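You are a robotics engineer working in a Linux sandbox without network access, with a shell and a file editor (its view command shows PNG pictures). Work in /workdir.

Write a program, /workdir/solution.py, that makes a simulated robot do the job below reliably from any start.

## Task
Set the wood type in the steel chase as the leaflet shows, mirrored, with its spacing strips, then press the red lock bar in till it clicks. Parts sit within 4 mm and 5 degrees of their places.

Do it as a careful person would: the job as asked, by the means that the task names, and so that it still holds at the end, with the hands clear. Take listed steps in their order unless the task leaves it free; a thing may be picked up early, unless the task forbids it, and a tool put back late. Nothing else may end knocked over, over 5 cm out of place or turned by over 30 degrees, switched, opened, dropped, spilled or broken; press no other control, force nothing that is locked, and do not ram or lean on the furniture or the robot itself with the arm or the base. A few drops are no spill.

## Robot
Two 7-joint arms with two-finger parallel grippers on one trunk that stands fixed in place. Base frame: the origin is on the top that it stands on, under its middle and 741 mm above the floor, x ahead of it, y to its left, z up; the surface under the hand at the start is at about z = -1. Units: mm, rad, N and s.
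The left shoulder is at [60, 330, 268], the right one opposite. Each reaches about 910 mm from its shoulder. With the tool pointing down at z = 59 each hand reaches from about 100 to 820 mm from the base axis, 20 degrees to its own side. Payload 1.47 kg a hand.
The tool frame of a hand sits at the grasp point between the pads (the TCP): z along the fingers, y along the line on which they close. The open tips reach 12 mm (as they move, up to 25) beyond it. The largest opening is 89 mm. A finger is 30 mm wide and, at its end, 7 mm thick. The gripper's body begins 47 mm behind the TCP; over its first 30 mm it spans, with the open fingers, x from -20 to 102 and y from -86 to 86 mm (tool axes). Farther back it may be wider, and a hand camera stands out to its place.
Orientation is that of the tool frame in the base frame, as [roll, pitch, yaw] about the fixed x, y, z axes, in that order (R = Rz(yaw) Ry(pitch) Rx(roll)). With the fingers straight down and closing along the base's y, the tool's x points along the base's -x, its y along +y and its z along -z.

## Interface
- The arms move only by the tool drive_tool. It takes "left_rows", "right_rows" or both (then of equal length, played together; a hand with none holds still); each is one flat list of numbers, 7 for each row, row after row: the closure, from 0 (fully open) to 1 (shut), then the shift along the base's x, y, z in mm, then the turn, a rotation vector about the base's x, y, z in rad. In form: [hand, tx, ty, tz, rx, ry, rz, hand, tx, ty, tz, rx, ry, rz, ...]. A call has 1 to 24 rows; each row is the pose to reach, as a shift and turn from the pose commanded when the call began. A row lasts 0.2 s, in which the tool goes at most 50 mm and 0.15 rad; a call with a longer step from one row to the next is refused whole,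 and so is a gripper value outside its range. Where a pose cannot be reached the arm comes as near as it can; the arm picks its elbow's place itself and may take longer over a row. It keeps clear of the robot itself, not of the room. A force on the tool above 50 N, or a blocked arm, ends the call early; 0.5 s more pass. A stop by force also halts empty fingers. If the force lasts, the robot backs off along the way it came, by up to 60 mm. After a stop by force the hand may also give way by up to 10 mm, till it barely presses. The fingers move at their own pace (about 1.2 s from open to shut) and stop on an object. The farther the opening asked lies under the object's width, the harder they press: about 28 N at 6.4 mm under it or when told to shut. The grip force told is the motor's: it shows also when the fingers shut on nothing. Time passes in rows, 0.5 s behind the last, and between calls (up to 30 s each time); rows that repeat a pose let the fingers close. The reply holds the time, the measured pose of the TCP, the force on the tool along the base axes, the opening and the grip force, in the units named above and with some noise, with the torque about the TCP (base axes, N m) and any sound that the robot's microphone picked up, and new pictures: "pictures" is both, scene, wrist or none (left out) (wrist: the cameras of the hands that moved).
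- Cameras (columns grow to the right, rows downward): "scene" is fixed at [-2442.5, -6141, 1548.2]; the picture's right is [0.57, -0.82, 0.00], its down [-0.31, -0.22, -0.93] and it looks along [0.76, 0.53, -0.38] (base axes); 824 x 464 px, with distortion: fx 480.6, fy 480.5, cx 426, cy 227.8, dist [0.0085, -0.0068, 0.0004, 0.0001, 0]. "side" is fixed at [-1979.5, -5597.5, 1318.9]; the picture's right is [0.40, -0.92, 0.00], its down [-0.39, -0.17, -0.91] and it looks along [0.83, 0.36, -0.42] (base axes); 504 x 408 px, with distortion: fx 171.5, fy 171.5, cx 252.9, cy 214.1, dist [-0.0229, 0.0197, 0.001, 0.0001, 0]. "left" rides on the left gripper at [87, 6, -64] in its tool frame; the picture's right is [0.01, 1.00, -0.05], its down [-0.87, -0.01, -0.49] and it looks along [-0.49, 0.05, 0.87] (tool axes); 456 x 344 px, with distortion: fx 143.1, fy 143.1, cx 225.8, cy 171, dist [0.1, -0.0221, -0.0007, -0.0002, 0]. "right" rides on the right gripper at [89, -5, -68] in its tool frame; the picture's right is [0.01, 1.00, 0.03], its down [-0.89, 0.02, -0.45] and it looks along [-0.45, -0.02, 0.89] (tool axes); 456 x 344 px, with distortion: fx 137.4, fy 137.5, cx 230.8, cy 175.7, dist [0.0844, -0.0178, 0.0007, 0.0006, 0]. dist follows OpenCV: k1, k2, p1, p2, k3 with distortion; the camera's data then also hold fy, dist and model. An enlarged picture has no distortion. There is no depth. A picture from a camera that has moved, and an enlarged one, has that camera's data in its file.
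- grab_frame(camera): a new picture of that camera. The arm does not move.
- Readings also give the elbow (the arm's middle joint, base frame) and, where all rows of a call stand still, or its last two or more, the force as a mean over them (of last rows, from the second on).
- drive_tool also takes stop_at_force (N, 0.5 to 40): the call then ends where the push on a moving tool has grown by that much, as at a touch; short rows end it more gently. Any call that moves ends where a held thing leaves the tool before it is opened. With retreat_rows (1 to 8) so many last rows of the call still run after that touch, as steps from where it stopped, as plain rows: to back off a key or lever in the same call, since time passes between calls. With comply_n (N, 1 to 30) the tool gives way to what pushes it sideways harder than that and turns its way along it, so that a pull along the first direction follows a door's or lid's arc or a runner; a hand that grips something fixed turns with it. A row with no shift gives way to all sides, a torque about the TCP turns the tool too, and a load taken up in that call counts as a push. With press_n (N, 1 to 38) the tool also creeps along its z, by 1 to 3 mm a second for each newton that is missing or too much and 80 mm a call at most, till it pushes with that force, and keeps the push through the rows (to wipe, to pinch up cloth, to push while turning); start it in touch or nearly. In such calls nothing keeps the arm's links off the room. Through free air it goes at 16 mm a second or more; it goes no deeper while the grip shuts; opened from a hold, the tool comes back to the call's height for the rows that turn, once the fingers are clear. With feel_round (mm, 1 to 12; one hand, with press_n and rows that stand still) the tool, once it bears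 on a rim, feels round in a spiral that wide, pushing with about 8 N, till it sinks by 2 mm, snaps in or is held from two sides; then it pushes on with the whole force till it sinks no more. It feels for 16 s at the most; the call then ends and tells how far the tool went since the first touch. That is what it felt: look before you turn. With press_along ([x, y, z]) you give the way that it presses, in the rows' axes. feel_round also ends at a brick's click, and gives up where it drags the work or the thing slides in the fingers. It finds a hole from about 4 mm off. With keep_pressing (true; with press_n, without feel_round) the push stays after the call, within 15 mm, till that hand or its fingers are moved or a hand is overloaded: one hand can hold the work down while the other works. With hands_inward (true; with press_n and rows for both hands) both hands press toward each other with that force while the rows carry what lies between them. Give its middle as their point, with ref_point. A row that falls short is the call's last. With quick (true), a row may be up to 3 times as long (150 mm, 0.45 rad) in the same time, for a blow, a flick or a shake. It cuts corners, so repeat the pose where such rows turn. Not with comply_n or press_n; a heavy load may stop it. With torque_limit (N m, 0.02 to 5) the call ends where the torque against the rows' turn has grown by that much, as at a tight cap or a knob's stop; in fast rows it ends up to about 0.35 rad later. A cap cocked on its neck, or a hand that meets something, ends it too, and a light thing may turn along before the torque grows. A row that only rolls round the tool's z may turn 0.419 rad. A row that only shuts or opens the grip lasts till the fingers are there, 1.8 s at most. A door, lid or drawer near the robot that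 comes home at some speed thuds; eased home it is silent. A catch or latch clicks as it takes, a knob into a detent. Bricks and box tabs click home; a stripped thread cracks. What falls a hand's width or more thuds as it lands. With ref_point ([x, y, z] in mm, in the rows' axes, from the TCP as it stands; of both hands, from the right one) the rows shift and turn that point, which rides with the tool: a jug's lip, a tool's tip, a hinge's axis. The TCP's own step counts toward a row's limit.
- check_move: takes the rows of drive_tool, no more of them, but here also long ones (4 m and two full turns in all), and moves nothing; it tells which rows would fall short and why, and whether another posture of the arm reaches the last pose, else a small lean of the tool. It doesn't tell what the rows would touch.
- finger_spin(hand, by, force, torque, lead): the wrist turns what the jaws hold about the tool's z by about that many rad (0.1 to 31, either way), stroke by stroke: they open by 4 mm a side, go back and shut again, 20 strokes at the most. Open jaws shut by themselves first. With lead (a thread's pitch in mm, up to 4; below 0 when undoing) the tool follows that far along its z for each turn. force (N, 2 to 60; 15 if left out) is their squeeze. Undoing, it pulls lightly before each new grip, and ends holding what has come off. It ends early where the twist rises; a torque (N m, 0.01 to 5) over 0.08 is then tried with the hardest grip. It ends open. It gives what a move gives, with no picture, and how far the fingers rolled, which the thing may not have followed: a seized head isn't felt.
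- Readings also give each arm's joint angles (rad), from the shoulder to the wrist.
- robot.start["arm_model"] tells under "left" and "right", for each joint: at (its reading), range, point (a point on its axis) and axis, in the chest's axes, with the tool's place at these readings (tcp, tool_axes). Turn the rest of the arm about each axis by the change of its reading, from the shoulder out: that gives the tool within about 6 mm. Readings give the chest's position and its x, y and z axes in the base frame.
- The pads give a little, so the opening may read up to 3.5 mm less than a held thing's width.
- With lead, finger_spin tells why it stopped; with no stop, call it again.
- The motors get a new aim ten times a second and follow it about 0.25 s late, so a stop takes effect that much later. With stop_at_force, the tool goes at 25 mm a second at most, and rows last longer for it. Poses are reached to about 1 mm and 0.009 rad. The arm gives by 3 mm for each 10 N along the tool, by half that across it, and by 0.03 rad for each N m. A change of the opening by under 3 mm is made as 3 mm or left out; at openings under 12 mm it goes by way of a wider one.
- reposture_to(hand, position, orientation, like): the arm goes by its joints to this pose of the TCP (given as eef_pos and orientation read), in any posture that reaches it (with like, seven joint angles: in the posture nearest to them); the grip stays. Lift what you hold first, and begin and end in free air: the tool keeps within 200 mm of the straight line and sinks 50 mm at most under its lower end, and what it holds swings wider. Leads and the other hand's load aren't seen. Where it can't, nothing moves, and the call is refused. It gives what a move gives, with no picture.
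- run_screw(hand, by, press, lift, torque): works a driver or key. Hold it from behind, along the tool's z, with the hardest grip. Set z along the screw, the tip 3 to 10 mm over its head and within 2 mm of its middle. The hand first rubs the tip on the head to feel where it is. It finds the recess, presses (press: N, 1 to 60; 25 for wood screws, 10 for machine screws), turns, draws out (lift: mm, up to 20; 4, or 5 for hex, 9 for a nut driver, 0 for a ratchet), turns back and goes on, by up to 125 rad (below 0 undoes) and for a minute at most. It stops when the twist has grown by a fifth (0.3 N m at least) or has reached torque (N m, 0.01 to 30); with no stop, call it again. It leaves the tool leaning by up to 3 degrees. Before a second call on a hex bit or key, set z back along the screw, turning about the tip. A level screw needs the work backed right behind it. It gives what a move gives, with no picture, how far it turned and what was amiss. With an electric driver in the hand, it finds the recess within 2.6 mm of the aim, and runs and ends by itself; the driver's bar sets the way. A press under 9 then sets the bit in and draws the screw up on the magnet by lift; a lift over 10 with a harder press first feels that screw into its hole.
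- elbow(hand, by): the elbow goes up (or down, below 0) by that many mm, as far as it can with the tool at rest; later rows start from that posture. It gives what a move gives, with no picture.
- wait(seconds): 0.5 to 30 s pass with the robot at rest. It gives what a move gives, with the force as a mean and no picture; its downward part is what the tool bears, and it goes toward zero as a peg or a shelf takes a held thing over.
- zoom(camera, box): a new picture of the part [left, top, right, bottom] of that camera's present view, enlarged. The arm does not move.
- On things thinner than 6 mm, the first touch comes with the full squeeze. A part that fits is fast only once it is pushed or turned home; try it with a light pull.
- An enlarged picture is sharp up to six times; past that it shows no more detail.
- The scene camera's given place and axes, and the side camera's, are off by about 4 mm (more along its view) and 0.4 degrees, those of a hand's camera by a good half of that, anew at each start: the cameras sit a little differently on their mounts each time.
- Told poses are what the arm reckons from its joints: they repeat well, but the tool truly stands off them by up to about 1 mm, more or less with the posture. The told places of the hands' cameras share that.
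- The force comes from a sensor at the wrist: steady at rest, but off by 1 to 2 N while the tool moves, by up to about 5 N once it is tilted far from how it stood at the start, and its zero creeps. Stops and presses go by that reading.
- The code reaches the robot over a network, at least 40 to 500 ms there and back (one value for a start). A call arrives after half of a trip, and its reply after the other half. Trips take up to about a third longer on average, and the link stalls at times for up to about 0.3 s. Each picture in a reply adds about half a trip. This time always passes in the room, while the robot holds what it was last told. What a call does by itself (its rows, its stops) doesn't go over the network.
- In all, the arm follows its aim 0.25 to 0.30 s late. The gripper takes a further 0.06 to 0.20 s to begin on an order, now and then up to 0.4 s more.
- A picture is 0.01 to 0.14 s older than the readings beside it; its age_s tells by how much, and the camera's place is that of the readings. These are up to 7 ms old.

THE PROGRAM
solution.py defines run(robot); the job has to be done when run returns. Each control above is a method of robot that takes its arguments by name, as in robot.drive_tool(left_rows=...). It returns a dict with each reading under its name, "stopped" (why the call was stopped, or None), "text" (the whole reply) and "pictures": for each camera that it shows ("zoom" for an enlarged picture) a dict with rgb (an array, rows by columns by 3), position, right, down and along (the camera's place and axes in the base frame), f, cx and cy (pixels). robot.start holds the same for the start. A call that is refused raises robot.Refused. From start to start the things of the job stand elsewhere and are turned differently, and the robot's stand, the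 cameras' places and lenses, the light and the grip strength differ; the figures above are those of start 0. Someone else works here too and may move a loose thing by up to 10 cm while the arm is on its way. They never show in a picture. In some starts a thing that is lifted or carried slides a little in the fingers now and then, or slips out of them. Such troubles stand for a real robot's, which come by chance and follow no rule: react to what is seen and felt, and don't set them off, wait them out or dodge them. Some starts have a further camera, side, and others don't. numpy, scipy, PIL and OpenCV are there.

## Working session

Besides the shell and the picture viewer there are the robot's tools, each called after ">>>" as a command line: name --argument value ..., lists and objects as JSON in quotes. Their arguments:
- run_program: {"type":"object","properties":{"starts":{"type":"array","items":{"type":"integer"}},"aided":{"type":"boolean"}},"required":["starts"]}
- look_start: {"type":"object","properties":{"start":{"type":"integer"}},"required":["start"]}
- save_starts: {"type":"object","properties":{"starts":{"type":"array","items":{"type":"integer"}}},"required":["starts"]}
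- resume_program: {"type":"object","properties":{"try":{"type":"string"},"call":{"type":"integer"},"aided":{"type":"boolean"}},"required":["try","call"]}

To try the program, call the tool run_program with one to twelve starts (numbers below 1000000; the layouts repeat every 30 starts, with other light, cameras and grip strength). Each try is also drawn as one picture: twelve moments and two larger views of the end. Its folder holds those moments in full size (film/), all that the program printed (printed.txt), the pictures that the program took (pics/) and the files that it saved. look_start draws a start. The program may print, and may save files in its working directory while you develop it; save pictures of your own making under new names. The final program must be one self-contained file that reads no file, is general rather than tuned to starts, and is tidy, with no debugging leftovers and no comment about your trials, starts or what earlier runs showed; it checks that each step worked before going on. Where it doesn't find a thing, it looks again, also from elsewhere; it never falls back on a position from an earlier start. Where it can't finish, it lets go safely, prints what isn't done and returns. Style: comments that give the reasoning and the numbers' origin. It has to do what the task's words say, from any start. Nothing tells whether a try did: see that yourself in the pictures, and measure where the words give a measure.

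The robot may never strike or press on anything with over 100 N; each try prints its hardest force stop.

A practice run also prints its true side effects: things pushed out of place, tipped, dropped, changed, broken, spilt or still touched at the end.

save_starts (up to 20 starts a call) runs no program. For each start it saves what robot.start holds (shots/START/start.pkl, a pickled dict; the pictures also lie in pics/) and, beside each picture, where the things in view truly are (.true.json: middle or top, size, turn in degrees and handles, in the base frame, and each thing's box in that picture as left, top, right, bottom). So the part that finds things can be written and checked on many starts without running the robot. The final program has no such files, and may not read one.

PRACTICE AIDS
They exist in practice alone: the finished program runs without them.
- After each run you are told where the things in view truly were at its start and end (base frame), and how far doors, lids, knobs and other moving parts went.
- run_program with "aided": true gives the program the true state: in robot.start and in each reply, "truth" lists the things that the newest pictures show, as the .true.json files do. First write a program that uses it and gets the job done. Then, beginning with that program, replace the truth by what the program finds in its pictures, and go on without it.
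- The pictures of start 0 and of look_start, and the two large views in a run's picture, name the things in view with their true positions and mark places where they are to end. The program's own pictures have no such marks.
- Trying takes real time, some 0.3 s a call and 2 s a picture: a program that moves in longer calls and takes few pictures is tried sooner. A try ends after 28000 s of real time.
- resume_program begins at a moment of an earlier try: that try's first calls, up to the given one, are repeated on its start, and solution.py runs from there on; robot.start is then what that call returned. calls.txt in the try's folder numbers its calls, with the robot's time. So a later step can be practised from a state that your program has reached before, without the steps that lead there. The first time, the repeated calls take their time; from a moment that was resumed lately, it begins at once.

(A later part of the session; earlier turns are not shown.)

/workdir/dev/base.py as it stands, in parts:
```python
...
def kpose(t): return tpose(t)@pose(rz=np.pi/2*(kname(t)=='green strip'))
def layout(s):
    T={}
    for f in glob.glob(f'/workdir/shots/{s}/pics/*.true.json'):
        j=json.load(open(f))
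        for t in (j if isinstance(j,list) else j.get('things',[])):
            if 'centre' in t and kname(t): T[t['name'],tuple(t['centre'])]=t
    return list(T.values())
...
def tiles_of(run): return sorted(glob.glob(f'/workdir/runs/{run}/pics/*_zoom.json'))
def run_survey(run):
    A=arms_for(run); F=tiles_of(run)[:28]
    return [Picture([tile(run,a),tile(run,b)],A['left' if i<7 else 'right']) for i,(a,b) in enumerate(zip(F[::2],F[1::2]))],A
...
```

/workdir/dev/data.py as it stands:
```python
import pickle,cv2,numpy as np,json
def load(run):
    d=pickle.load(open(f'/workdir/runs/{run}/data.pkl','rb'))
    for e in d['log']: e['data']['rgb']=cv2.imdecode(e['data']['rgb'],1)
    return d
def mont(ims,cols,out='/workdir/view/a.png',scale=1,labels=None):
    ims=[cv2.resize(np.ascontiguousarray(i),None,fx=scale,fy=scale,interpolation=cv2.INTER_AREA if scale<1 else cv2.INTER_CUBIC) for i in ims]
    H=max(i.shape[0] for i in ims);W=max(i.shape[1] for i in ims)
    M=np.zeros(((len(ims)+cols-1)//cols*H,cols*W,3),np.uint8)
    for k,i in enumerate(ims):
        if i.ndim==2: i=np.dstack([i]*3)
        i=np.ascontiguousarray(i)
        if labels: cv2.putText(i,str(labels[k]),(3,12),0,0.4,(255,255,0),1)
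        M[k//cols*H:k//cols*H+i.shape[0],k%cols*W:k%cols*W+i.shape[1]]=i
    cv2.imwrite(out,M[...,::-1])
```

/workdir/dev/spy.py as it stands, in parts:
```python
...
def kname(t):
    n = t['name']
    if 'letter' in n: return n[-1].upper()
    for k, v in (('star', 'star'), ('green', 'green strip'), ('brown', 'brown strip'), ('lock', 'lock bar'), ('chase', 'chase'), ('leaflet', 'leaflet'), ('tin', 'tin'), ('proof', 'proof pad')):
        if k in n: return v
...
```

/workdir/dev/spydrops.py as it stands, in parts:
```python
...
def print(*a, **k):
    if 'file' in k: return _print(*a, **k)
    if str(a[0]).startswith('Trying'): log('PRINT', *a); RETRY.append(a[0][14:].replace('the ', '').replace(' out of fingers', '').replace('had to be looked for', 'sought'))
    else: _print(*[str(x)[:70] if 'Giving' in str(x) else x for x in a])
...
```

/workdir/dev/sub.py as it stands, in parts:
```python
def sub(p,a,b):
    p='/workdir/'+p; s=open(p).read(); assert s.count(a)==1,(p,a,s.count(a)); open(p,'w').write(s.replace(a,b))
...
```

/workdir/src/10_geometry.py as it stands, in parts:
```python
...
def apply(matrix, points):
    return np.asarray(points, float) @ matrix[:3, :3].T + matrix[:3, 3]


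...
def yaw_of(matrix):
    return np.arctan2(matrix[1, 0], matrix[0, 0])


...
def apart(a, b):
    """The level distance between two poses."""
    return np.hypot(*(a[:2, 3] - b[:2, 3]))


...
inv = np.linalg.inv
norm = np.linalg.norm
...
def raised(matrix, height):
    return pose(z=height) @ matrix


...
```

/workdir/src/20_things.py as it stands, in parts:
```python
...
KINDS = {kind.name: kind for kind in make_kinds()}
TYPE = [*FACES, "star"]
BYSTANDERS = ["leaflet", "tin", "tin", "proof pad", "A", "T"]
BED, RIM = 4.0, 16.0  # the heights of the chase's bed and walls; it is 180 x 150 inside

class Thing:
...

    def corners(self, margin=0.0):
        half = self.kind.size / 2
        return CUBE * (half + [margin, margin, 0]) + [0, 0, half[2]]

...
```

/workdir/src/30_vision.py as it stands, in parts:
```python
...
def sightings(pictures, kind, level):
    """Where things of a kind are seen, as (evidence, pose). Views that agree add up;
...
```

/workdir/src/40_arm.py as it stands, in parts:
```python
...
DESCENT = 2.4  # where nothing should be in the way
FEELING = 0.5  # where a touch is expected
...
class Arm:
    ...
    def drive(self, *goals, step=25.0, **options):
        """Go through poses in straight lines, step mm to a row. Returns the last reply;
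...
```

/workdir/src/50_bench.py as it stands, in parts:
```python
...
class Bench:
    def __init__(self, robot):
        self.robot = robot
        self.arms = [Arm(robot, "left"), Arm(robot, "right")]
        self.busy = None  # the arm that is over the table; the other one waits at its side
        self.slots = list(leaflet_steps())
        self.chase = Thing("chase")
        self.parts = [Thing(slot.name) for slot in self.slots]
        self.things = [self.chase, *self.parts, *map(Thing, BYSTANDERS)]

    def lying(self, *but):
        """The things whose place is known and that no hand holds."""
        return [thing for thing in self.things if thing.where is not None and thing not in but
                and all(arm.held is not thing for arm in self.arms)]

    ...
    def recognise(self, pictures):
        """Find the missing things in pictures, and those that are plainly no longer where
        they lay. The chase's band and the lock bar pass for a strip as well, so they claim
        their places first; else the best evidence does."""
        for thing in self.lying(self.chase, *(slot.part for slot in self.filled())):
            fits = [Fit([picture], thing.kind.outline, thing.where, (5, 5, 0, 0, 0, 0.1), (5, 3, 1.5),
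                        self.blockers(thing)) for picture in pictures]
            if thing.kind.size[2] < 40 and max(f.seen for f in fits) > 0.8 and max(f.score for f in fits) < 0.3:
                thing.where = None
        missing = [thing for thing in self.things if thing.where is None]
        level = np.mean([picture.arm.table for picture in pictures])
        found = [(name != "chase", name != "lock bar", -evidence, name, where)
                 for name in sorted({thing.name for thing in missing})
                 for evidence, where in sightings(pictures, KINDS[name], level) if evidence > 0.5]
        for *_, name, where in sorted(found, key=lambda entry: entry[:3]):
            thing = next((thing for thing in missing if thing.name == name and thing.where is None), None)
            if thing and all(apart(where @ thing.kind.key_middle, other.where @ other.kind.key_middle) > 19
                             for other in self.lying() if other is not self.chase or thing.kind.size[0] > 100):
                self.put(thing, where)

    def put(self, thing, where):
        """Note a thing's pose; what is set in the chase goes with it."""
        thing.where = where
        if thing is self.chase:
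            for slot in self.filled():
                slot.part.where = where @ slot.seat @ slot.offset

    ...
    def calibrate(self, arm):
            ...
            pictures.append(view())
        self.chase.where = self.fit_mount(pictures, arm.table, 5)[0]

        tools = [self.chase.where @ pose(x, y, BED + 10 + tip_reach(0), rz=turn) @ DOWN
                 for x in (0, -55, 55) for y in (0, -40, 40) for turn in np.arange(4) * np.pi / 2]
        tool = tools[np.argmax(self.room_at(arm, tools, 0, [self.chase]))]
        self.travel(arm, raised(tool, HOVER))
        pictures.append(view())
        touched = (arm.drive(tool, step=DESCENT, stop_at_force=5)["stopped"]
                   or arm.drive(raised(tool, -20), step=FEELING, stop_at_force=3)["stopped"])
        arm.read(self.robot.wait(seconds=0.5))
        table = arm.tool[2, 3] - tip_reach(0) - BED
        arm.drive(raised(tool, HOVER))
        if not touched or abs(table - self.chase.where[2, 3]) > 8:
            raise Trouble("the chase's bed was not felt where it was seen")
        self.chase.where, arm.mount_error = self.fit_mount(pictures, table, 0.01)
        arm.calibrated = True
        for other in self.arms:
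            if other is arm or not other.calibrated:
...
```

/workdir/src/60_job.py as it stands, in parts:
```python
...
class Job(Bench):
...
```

```bash
cd /workdir && cat src/30_vision.py
```

```text
# --------------------------------------------------------------------------------------
# Pictures, and fitting a thing's outlines to them
# --------------------------------------------------------------------------------------

def camera_pose(data):
    matrix = pose(*data["position"])
    axes = np.array([data["right"], data["down"], data["along"]]).T
    matrix[:3, :3] = Rotation.from_matrix(axes).as_matrix()
    return matrix


class Picture:
    """Enlarged tiles taken from one place, joined and white-balanced."""

    def __init__(self, tiles, arm):
        self.arm = arm
        self.told = camera_pose(tiles[-1])
        self.hand = hand_boxes(self.told @ inv(arm.mount), arm.gap)
        self.f = max(tile["f"] for tile in tiles)
        centres = [np.array([tile["cx"], tile["cy"]]) * self.f / tile["f"] for tile in tiles]
        self.centre = np.max(centres, 0)
        size = np.max([np.array(tile["rgb"].shape[1::-1]) * self.f / tile["f"] - centre
                       for tile, centre in zip(tiles, centres)], 0) + self.centre
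        size = tuple(np.round(size).astype(int).tolist())
        self.rgb = np.full((size[1], size[0], 3), np.nan, np.float32)
        for tile, centre in zip(tiles, centres):
            warp = np.c_[np.eye(2) * self.f / tile["f"], self.centre - centre]
            rgb = cv2.warpAffine(tile["rgb"].astype(np.float32), warp, size, borderValue=(np.nan,) * 3)
            new, old = np.isfinite(rgb[..., 0]), np.isfinite(self.rgb[..., 0])
            if (new & old).sum() > 100:  # each tile has an exposure of its own
                rgb *= (self.rgb[new & old].mean(0) + 1) / (rgb[new & old].mean(0) + 1)
            self.rgb[new] = rgb[new]
        # Table, chase, paper and robot are all grey, and they fill most of any picture.
        pixels = self.rgb[::4, ::4].reshape(-1, 3) + 1
        grey = pixels[(pixels.max(1) < 1.45 * pixels.min(1)) & (pixels.min(1) > 30) & (pixels.max(1) < 250)]
        if len(grey) > 100:
            self.rgb /= np.median(grey / grey.mean(1, keepdims=True), 0)
        light = self.rgb.mean(2)
        self.light = cv2.blur(np.nan_to_num(light), (61, 61)) / (cv2.blur(np.float32(light >= 0), (61, 61)) + 1e-6)

    @property
    def camera(self):
        return self.told @ self.arm.mount_error

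    def project(self, points):
        """Pixels of points, and the pixels that a millimetre takes there."""
        seen = apply(inv(self.camera), points)
        scale = self.f / np.maximum(seen[..., 2], 1.0)
        return seen[..., :2] * scale[..., None] + self.centre, scale

    def visible(self, outline, where, blockers):
        eye = self.camera[:3, 3]
        outline = silhouette(outline, apply(inv(where), eye))
        return outline[~hidden(eye, apply(where, outline["point"]), [*blockers, *self.hand])]

    def trace(self, outline, where):
        """An outline's pixels and scales, and its directions along and outward."""
        pixels, scale = self.project(apply(where, outline["point"]))
        along, outward = (self.project(apply(where, outline["point"] + 0.3 * way))[0] - pixels
                          for way in (outline["along"], outline["faces"][:, 0]))
        along /= norm(along, axis=1, keepdims=True) + 1e-9
        across = along[:, ::-1] * [1, -1]
        return pixels, scale, along, across * np.sign((outward * across).sum(1, keepdims=True))

    def sample(self, pixels, image=None):
        """Colours at a grid of pixels; not a number outside the picture."""
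        image = self.rgb if image is None else image
        if not pixels.size:
            return np.zeros(pixels.shape[:2] + image.shape[2:])
        pixels = np.clip(pixels, -9, 9000).astype(np.float32)
        return cv2.remap(image, pixels, None, cv2.INTER_LINEAR, borderValue=(np.nan,) * 3)

    def tinted(self, tint, most=0.5):
        """How much more of a tint there is at each pixel than in the grey around. A sheet fills
        its own surroundings, but is brighter than the exposure makes the table (about 110).
        Wood is told from red paint by its share of green, and metal from both by its darkest colour."""
        if tuple(tint) == SHEET:
            return np.clip((self.rgb @ np.float32(tint) - 120) / 100, 0, 0.7)
        if tuple(tint) == GREY:
            return self.rgb.min(2) / (self.light + 15) - 0.4
        rgb = np.minimum(self.rgb, self.rgb[..., [1, 1, 2]]) if tuple(tint) == WOOD else self.rgb
        return np.clip((rgb @ np.float32(tint) - self.light * float(sum(tint))) / (self.light + 15), -most, most)


class Edges:
    """Where a picture shows the outline of a thing that lies near a guessed pose."""

    def __init__(self, picture, outline, where, reach, glare):
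        self.picture = picture
        pixels, scale, along, across = picture.trace(outline, where)
        spacing = np.maximum(reach * scale, 2.5) / 8
        line = pixels[:, None] + (np.arange(-12, 13) * spacing[:, None])[..., None] * across[:, None]
        width = (np.maximum(0.5 * scale, 0.7)[:, None] * along)[:, None]
        rgb = np.mean([picture.sample(line + k * width) for k in (-1, -0.5, 0, 0.5, 1)], 0)
        seen = np.isfinite(rgb).all((1, 2))
        rgb = np.nan_to_num(rgb / (rgb.mean((1, 2), keepdims=True) + 15))
        change = (rgb[:, :-4] + rgb[:, 1:-3] - rgb[:, 3:-1] - rgb[:, 4:]) / 2
        # Where a top may glare white, a change of brightness counts a little as well.
        grey = np.where((outline["tint"] == GREY).all(1, keepdims=True), 1, 0.3 * glare)
        fall = np.maximum((change * outline["tint"][:, None]).sum(2), grey * np.abs(change.mean(2)))
        steps, rows = np.arange(-10, 11), np.arange(len(outline))[:, None]
        peak = 2 + np.argmax((fall * (1 - (steps / 12) ** 2))[:, 2:-2], 1)[:, None]
        weight = np.maximum(fall - 0.5 * fall[rows, peak], 0)
        hill = np.cumsum(weight == 0, 1)
        weight *= hill == hill[rows, peak]
        offset = weight @ steps / (weight.sum(1) + 1e-9) * spacing
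        # Samples closer than the blur see only a part of an edge's contrast.
        strong = fall[rows, peak][:, 0] > 0.07 * np.minimum(spacing, 1)

        found = seen & strong
        self.features, self.counts = outline["feature"][found], np.bincount(outline["feature"][seen], minlength=6)
        self.points, self.scale, self.across = outline["point"][found], scale[found], across[found]
        self.marks = (pixels + offset[:, None] * across)[found]

    def misses(self, where):
        """How far, in mm, the outline at this pose runs from the edges that were found."""
        pixels = self.picture.project(apply(where, self.points))[0]
        return ((pixels - self.marks) * self.across).sum(1) / self.scale

    def hits(self, where):
        return np.abs(self.misses(where)) < np.maximum(0.6, 0.9 / self.scale)


def adjust(pictures, outline, poses_for, spread, reaches, blockers=(), glare=False):
    """Fit unknowns, each expected within its spread of zero, so that the outline at the
    poses poses_for(unknowns) lies on the edges of the pictures. The search for edges
    narrows through reaches (mm); stray edges are weighted down."""
    spread = np.array(spread, float)
    x = np.zeros(len(spread))
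    outlines = [picture.visible(outline, where, blockers) for picture, where in zip(pictures, poses_for(x))]
    for reach in reaches:
        edges = [Edges(*view, reach, glare) for view in zip(pictures, outlines, poses_for(x * spread))]

        def misses(y):
            return np.concatenate([e.misses(where) for e, where in zip(edges, poses_for(y * spread))])

        base = misses(x)
        slopes = np.array([(misses(x + 0.01 * unit) - base) / 0.01 for unit in np.eye(len(x))]).T
        step = np.zeros(len(x))
        for width in (1, 0.5, 0.3, 0.2):
            weight = 4 / (1 + ((base + slopes @ step) / (width * reach)) ** 2)
            normal = slopes.T * weight
            step = np.linalg.solve(normal @ slopes + np.eye(len(x)), -normal @ base - x)
        x += step
    return x * spread, edges


class Fit:
    """The pose of a thing from pictures, given the spread of its shifts and turns about a
    pivot. score is the share of its visible outline that lies on an edge, weakest the same
    for the worst of its features, evidence the count of hits less misses, and seen the
    share of its outline that is in the best view."""

    def __init__(self, pictures, outline, guess, spread, reaches, blockers=(), glare=True, pivot=None):
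        pivot = guess if pivot is None else pivot
        local = inv(pivot) @ guess
        change, edges = adjust(pictures, outline, lambda x: [pivot @ pose(*x) @ local] * len(pictures),
                               spread, reaches, blockers, glare)
        self.where = pivot @ pose(*change) @ local
        hits = sum(np.bincount(e.features[e.hits(self.where)], minlength=6) for e in edges)
        counts = sum(e.counts for e in edges)
        self.evidence = 2 * hits.sum() - counts.sum()
        self.score = hits.sum() / max(counts.sum(), 20)
        self.weakest = (hits / np.maximum(counts, 1))[:5][counts[:5] >= 5].min(initial=self.score)
        self.seen = max(e.counts.sum() for e in edges) / (len(outline) / 2)
        # Wrong letters and wood grain reach a score of about 0.6, or miss a feature.
        self.worth = self.seen * max(self.score - 0.6, 0) / 0.4 * min(1, 0.2 + 2 * self.weakest)


def likely_places(pictures, kind, level, count):
    """Up to count poses at which the pictures, laid out as a map, are most like the key of
    a thing that lies on this level: tinted just inside its outline, and not just outside."""
    key, cell = moved(kind.key, inv(kind.key_middle)), 1.2 + kind.grain / 2.5
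    eye = np.mean([picture.camera[:3, 3] for picture in pictures], 0)
    frame = pose(*eye[:2], level + kind.key_middle[2, 3], rz=yaw_of(pictures[0].camera))
    extent = 1.5 * eye[2] + max(apart(picture.camera, frame) for picture in pictures)
    steps = np.arange(-extent, extent, cell)
    grid = apply(frame, np.stack(np.meshgrid(steps, steps, 0), -1)[:, :, 0])
    maps = np.array([picture.sample(picture.project(grid)[0], picture.tinted(key["tint"][0]))
                     for picture in pictures])
    # What stands above or below the level shifts from view to view, and fades in the sum.
    plan = np.nansum(maps, 0) / np.sqrt(np.maximum(np.isfinite(maps).sum(0), 1))
    plan = cv2.GaussianBlur(np.float32(plan), (0, 0), kind.grain / cell / 2)
    x, y, width, height = cv2.boundingRect(cv2.dilate(np.uint8(np.abs(plan) > 0.2), np.ones((7, 7))))
    if not width:
        return []
    plan, grid = plan[y:y + height, x:x + width], grid[y:y + height, x:x + width]

    radius = norm(key["point"], axis=1).max()
    size = int((radius + kind.grain) / cell) + 1
    turns = np.linspace(0, kind.period, int(kind.period * radius / (2.5 + kind.grain)) + 1, endpoint=False)
    answers = []
    for turn in turns:
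        stencil = np.zeros((2 * size + 1,) * 2, np.float32)
        for sign in (1, -1):
            points = apply(pose(rz=turn), key["point"] - sign * kind.grain * key["faces"][:, 0])
            columns, rows = np.round(points[:, :2] / cell).astype(int).T + size
            np.add.at(stencil, (rows, columns), sign / len(key))
        answers.append(cv2.filter2D(plan, -1, stencil, borderType=cv2.BORDER_CONSTANT))
    answers = np.array(answers)
    best = answers.max(0)
    peaks = sorted(zip(*np.nonzero((best > 0.08) & (best == cv2.dilate(best, np.ones((11, 11)))))),
                   key=lambda peak: -best[peak])
    # A key may not tell which way round its thing is.
    return [[pose(*grid[row, column], rz=turns[answers[:, row, column].argmax()] + yaw_of(frame) + half)
             @ inv(kind.key_middle) for half in np.arange(0, kind.period, np.pi)] for row, column in peaks[:count]]


def likely_poses(pictures, kind, seeds, place, solids):
    """Poses in any attitude at which the pictures are most like a part that has fallen onto the
    solids near a place on the table. Random poses, half of them flat, are varied for as long
    as that makes their outlines more tinted inside and less outside, and lets them rest on
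    something. That finds the body; its ways up and the seeds then compete in the same manner."""
    outline = moved(kind.outline[::3], inv(kind.middle))
    points, faces = outline["point"], outline["faces"]
    on_body, grey = outline["feature"] > 0, (outline["tint"] == GREY).all(1)
    tints = outline["tint"][[on_body.argmax(), on_body.argmin()]]
    images = [cv2.GaussianBlur(np.dstack([picture.tinted(tint, 1) for tint in tints]), (0, 0), 1.5)
              for picture in pictures]
    inner = np.array(list(itertools.product(*(np.linspace(-x, x, int(x / 8) + 2) for x in kind.size / 2 - 3))))
    levers = np.sqrt((kind.size ** 2).sum() - kind.size ** 2) / 2
    heights, origin = np.full((701, 701), place[2, 3], np.float32), place[:2, 3] - 350  # a map with 1 mm cells
    for corners in sorted((apply(frame, CUBE * half) for frame, half, _ in solids), key=lambda at: at[:, 2].max()):
        cv2.fillConvexPoly(heights, cv2.convexHull(np.int32(corners[:, :2] - origin)), corners[:, 2].max())

    def placed(poses, local):
        return local @ poses[:, :3, :3].transpose(0, 2, 1) + poses[:, None, :3, 3]

    def sunk(poses):
        inside = placed(poses, inner)
        cells = np.int32(inside[..., :2] - origin).clip(0, 700)
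        return (heights[cells[..., 1], cells[..., 0]] - inside[..., 2]).max(1) + 3

    def rate(poses, depth):
        outward = np.where(on_body[:, None], depth * faces.sum(1), kind.grain * faces[:, 0])
        sides = [placed(poses, points + sign * outward) for sign in (-1, 1)]
        total = 0
        for picture, image in zip(pictures, images):
            eyes = np.einsum("nji,nj->ni", poses[:, :3, :3], picture.camera[:3, 3] - poses[:, :3, 3])
            first, second = (eyes @ faces[:, i].T > (faces[:, i] * points).sum(1) for i in (0, 1))
            steep = eyes[:, 2:] - points[:, 2] > outline["lowest"].clip(None, 0) * norm(eyes, axis=1, keepdims=True)
            shows = (first != second) & (on_body | steep)
            samples = np.array([picture.sample(picture.project(side)[0], image) for side in sides])
            inside, outside = np.where(on_body, samples[..., 0], samples[..., 1])
            # Even pale wood has a tint of 0.25, and a stronger edge is no likelier the right one.
            step = np.where(grey, np.abs(inside - outside), inside - outside)
            merit = step.clip(0, 0.25) - (0.25 * on_body - inside).clip(0, 0.25)
            total += (np.nan_to_num(merit) * shows).mean(1)
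        return total / len(pictures) - 0.003 * (np.abs(sunk(poses)) - 3).clip(0)

    def shaken(poses, shift, turn):
        changes = np.tile(np.eye(4), (len(poses), 1, 1))
        changes[:, :3, :3] = Rotation.from_rotvec(RANDOM.normal(size=(len(poses), 3)) * turn).as_matrix()
        changes[:, :3, 3] = RANDOM.normal(size=(len(poses), 3)) * shift
        return poses @ changes

    def best(poses, depth, count, spacing):
        rates = np.concatenate([rate(some, depth) for some in np.array_split(poses, len(poses) // 1000 + 1)])
        chosen = []
        for _ in range(count):
            chosen.append(poses[rates.argmax()])
            rates[norm((poses - chosen[-1])[:, :3, 3], axis=1) <= spacing] -= 1
        return np.array(chosen)

    def climb(poses, scatters):
        for scatter in scatters:
            sizes = np.tile(np.linspace(0, scatter, 30), len(poses))[:, None]
            trials = shaken(poses.repeat(30, 0), sizes, sizes / levers)
            poses = trials[rate(trials, 1 + scatter / 2).reshape(-1, 30).argmax(1) + 30 * np.arange(len(poses))]
        return poses

    count = 20000
    poses = shaken(np.tile(place, (count, 1, 1)), (55, 55, 0), (0, 0, 9))
    poses = poses @ RANDOM.choice([way for way in WAYS_UP if kind.name in TYPE or abs(way[2, 0]) < 0.5], count)
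    poses = shaken(poses, 0, np.linspace(-15, 15, count).clip(0)[:, None] / levers)
    poses[:, 2, 3] += sunk(poses)
    poses = best(climb(best(poses, 6, 60, 5), (8, 8, 6, 5, 4, 3)), 2, 4, 12)
    poses = np.array([found @ way for found in poses for way in WAYS_UP] + [seed @ kind.middle for seed in seeds])
    return list(best(climb(poses, (5, 5, 4, 4, 3, 3, 2, 2, 1)), 1.5, 20, 0.7) @ inv(kind.middle))


def contrast(pictures, outline, poses):
    """For each pose, how much more tinted the pictures are 15 mm inside an outline than outside."""
    total = 0
    for picture in pictures:
        image = picture.tinted(outline["tint"][0])
        inside, outside = (picture.sample(picture.project([apply(where, outline["point"] + way * outline["faces"][:, 0])
                                                           for where in poses])[0], image) for way in (-15, 15))
        total += np.nansum(inside - outside, 1)
    return total


def sightings(pictures, kind, level):
    """Where things of a kind are seen, as (evidence, pose). Views that agree add up;
    a look-alike that isn't on the table seems to be elsewhere in each."""
    if kind.name == "leaflet":  # too large for one view, and its key is just like the table's edge
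        poses = sum(likely_places(pictures, kind, level, 50), [pose()])
        best = poses[np.argmax(contrast(pictures, kind.outline[::2], poses))]
        candidates = [(picture, [best]) for picture in pictures]
    else:
        candidates = [(picture, ways) for picture in pictures for ways in likely_places([picture], kind, level, 4)]
    reaches = 2 * kind.grain, kind.grain, 2, 1.5
    fits = [max((Fit([picture], kind.outline, way, (5, 5, 2, 0, 0, 0.1), reaches, glare=False) for way in ways),
                key=lambda fit: fit.worth) for picture, ways in candidates]
    return [(fit.worth + sum(other.worth for other in fits if apart(fit.where, other.where) < 18), fit.where)
            for fit in fits if fit.worth > 0]
```

```bash
cd /workdir/dev && cat t34.py; cat > t51.py <<'E'
from base import *
run=sys.argv[1]
pics,A=run_survey(run)
for name in ('proof pad','tin','leaflet'):
    print(name,[(round(e,2),w[:3,3].round(),round(yaw_of(w),2)) for e,w in sightings(pics,KINDS[name],0)])
E
python t51.py 030_start52; grep -i -m3 "proof" ../runs/030_start52/printed.txt | cut -c1-300; python - <<'E'
import pickle
s=pickle.load(open('/workdir/runs/030_start52/start.pkl','rb'))
for t in s.get('truth',[]): print(t['name'],t.get('centre'),t.get('yaw'))
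E
```

```text
from base import *
runs=sorted(r.split('/')[-1] for r in glob.glob('/workdir/runs/01[89]_*')+glob.glob('/workdir/runs/02*_*'))
i,n=map(int,sys.argv[2].split('/'))
for run in runs[i::n]:
    s=int(run.split('start')[1])
    try: pics,A=run_survey(run)
    except Exception as e: continue
    t=[t for t in layout(s) if kname(t)=='lock bar']
    if not t: continue
    S=sorted(sightings(pics,KINDS['lock bar'],0),key=lambda e:-e[0]); S=[e for e in S if norm(e[1][:2,3]-t[0]['centre'][:2])<20]
    print('x',run,len(S),[(round(e,2),round(np.degrees(wrap(yaw_of(w)-np.radians(t[0]['yaw']))))) for e,w in S])
proof pad [(np.float64(0.01), array([638.,  64.,  -6.]), np.float64(0.12)), (np.float64(0.05), array([610.,  34.,   0.]), np.float64(1.69)), (np.float64(1.24), array([395., -90.,   2.]), np.float64(1.7)), (np.float64(1.52), array([ 707., -475.,   -7.]), np.float64(-1.99)), (np.float64(0.04), array([ 727., -430.,   -7.]), np.float64(-1.99)), (np.float64(0.03), array([ 345., -135.,   -6.]), np.float64(-3.02)), (np.float64(1.54), array([ 391., -107.,  -21.]), np.float64(-1.45))]
tin [(np.float64(2.0), array([595., 458.,  -5.]), np.float64(0.47)), (np.float64(2.97), array([587., 338.,  -4.]), np.float64(0.49)), (np.float64(2.95), array([589., 337.,  -7.]), np.float64(-0.02)), (np.float64(0.23), array([114., 263.,   0.]), np.float64(-2.12))]
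leaflet [(np.float64(1.36), array([645., -68.,  -1.]), np.float64(-1.45)), (np.float64(1.55), array([646., -72.,  -0.]), np.float64(-1.45)), (np.float64(1.54), array([643., -79.,  -0.]), np.float64(-1.45)), (np.float64(1.5), array([644., -78.,   0.]), np.float64(-1.45))]
steel chase [373.0, -119.0, -1.0] -83.0
green spacing strip [455.0, -330.0, -3.0] -156.0
brown spacing strip [468.0, 116.0, -3.0] 92.0
brown spacing strip [377.0, 336.0, -3.0] 109.0
wood letter c [257.0, -419.0, 3.0] -94.0
wood letter u [204.0, -492.0, 3.0] 73.0
wood letter y [213.0, -124.0, 3.0] -29.0
wood letter w [250.0, 194.0, 3.0] 42.0
wood letter e [362.0, 182.0, 3.0] -145.0
wood letter e [280.0, 89.0, 3.0] -129.0
wood letter k [225.0, -343.0, 3.0] 111.0
star block [343.0, 31.0, 3.0] 162.0
lock bar [503.0, -609.0, 2.0] 36.0
leaflet [643.0, -77.0, 124.0] -83.0
wood letter a [364.0, -287.0, 3.0] -115.0
red poster ink tin [588.0, 333.0, 21.0] -51.0
```

```bash
cd /workdir && W=220 dev/lg 030_start38 136 143; W=220 dev/lg 030_start40 82 89; sed -n '139,141p' runs/030_start38/calls.txt | cut -c1-400; grep -h -i "force" runs/030_start*/printed.txt | cut -c1-250 | head -20
```

```text
[138 196] . drive l 18 [289.7 172.6 37.3] F [-0.2 0.3 0. ] gap 0.0 
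[139 201] . drive l 24 [289.4 172.8 27.1] F [-0.1 0.2 0. ] gap 0.0 stopped in row 24: the force on the tool passed its limit at 50 N (the readings are from after the stop)
[140 202] . wait l 0 [289.5 172.7 27.3] F [-0.2 0.2 0. ] gap 0.0 
[141 203] . drive l 3 [289.6 171.8 79.8] F [-0.1 0.3 0. ] gap 0.0 
[141 203] CAL left table -0.96 [1.9 -0.58 -0.21] [-1. -2. -2.]
[141 203] pick green strip
[141 203] grip left tilt 0.5 width 20 gap 33 [-9. 0. 3.]
[84 149] . drive l 18 [277.2 148.5 36.7] F [-0.1 0.1 0.3] gap 0.0 
[85 155] . drive l 24 [276.4 148.8 25.4] F [0.1 0.2 0.8] gap 0.0 stopped in row 24: the force on the tool passed its limit at 50 N (the readings are from after the stop)
[86 156] . wait l 0 [276.5 148.8 25.4] F [0.2 0.4 0.8] gap 0.0 
[87 157] . drive l 3 [276.3 148.2 79.2] F [0.4 0.1 0.2] gap 0.0 
[87 157] CAL left table -2.86 [0.54 -0.9 -0.14] [-10. 1. -2.]
[87 157] pick green strip
[87 157] grip right tilt 0.0 width 20 gap 33 [0 0 3]
[87 157] park left
139 201.1 s drive_tool
140 202.2 s wait
141 203.4 s drive_tool
```

```bash
cd /workdir && for r in runs/02[3-9]_* runs/030_*; do grep -B3 "\. wait" $r/log.txt | grep stopped | sed "s|^|$(basename $r) |" | cut -c1-170; done | awk '{print}' | sed 's/  */ /g' | grep -o "^[^ ]*\|drive . [0-9]*\|F \[.*" | paste - - - | awk -F'\t' '{print $2, $3}' | sed 's/F \[.*\] gap 0.0//' | sort | uniq -c | sort -k4,4n -k8,8n | head -70
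```

```text
      2 drive r 17  stopped in row 2: the force
      3 drive l 17  stopped in row 3: the force
      3 drive l 17  stopped in row 4: the force
      6 drive r 17  stopped in row 4: the force
      1 drive l 17  stopped in row 5: the force
      2 drive r 17  stopped in row 5: the force
      2 drive l 17  stopped in row 6: the force
      2 drive r 17  stopped in row 6: the force
      1 drive l 17  stopped in row 7: the force
      3 drive r 17  stopped in row 7: the force
      1 drive r 17  stopped in row 8: the force
      1 drive r 17  stopped in row 9: the force
      1 drive l 24  stopped in row 16: the force
      3 drive l 24  stopped in row 18: the force
      2 drive l 24  stopped in row 19: the force
      1 drive l 24  stopped in row 20: the force
      2 drive r 24  stopped in row 20: the force
      1 drive l 24  stopped in row 21: the force
      1 drive r 24  stopped in row 21: the force
      3 drive l 24  stopped in row 22: the force
      4 drive r 24  stopped in row 22: the force
      1 drive l 24  stopped in row 23: the force
      1 drive r 24  stopped in row 23: the force
      1 drive l 24  stopped in row 24: the force on the tool passed its limit at 50 N (the readings are 
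      1 drive l 24  stopped in row 24: the force on the tool passed its limit at 50 N (the readings are fro
      7 drive l 24  stopped in row 24: the force
      7 drive r 24  stopped in row 24: the forcegrep: runs/024_start25/log.txt: No such file or directory
```

```bash
cd /workdir/dev && cat > /tmp/e.py <<'E'
from sub import *
sub('src/50_bench.py','''        touched = (arm.drive(tool, step=DESCENT, stop_at_force=5)["stopped"]
                   or arm.drive(raised(tool, -20), step=FEELING, stop_at_force=3)["stopped"])
''','''        # A stop can come late in a call's last row, so no call ends near the expected touch.
        touched = any(arm.drive(raised(tool, -depth), step=step, stop_at_force=force)["stopped"] for depth, step, force
                      in ((0, DESCENT, 5), (5, FEELING, 3), (16.5, FEELING, 3), (20, FEELING, 3)))
''')
sub('src/50_bench.py','''        """Find the missing things in pictures, and those that are plainly no longer where
        they lay. The chase's band and the lock bar pass for a strip as well, so they claim
        their places first; else the best evidence does."""''','''        """Find the missing things in pictures, and those that are plainly no longer where
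        they lay. The chase's band and the lock bar pass for a strip as well, and glaring steel
        for the pad, so these two claim their places first; else the best evidence does."""''')
sub('src/50_bench.py','''            if thing and all(apart(where @ thing.kind.key_middle, other.where @ other.kind.key_middle) > 19
                             for other in self.lying() if other is not self.chase or thing.kind.size[0] > 100):
                self.put(thing, where)
''','''            if thing and not any(thing.is_really(other, where) for other in self.lying()):
                self.put(thing, where)
''')
sub('src/20_things.py','''BYSTANDERS = ["leaflet", "tin", "tin", "proof pad", "A", "T"]
''','''SPARES, BYSTANDERS = ["A", "T"], ["leaflet", "tin", "tin", "proof pad"]
''')
sub('src/50_bench.py','''*map(Thing, BYSTANDERS)]''','''*map(Thing, BYSTANDERS + SPARES)]''')
sub('src/20_things.py','''    def corners(self, margin=0.0):''','''    def is_really(self, other, where):
        """Whether what passes for this thing at a pose must be another one, whose place is known."""
        if self.name in BYSTANDERS:
            return any(all(np.abs(inv(a) @ b)[:2, 3] < kind.size[:2] / 2)
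                       for kind, a, b in ((self.kind, where, other.where), (other.kind, other.where, where)))
        return (apart(where @ self.kind.key_middle, other.where @ other.kind.key_middle) < 19
                and not (self.name in TYPE and other.name == "chase"))

    def corners(self, margin=0.0):''')
E
PYTHONPATH=. python /tmp/e.py
cat > t52.py <<'E'
from base import *
runs=sorted(r.split('/')[-1] for r in glob.glob('/workdir/runs/02*_*')+glob.glob('/workdir/runs/03*_*'))
seen={}
for r in runs:
    if len(tiles_of(r))>=28 and glob.glob(f'/workdir/runs/{r}/start.pkl'): seen[r.split('start')[1]]=r
runs=sorted(seen.values())[::-1]
if len(sys.argv)>2: runs=sys.argv[2:]
i,n=map(int,sys.argv[1].split('/'))
for run in runs[i::n]:
    try: pics,A=run_survey(run)
    except Exception as e: print(run,'skip'); continue
    st=pickle.load(open(f'/workdir/runs/{run}/start.pkl','rb'))
    J=Job(types.SimpleNamespace(start=st)); J.recognise(pics)
    T=layout(int(run.split('start')[1])%30); c=next(t for t in T if kname(t)=='chase')
    M=J.chase.where@inv(kpose(c)); out=[]
    for t in J.things:
        L=[x for x in T if kname(x)==t.name]
        if t.where is None: out.append(f'{t.name}:MISSING'); continue
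        if not L: continue
        d=min(norm(apply(M,x['centre'])[:2]-t.where[:2,3]) for x in L)
        if d>25: out.append(f'{t.name}:{d:.0f}')
    print(run,*out,flush=True)
E
(python t52.py 0/2 > /tmp/t52a.txt 2>&1 &) ; (python t52.py 1/2 > /tmp/t52b.txt 2>&1 &); cd .. && dev/build.sh dev/spy.py && sleep 100 && cat /tmp/t52?.txt
```

```text
1976 solution.py
030_start52
030_start41 brown strip:MISSING
030_start42 R:448 tin:189
030_start40
```

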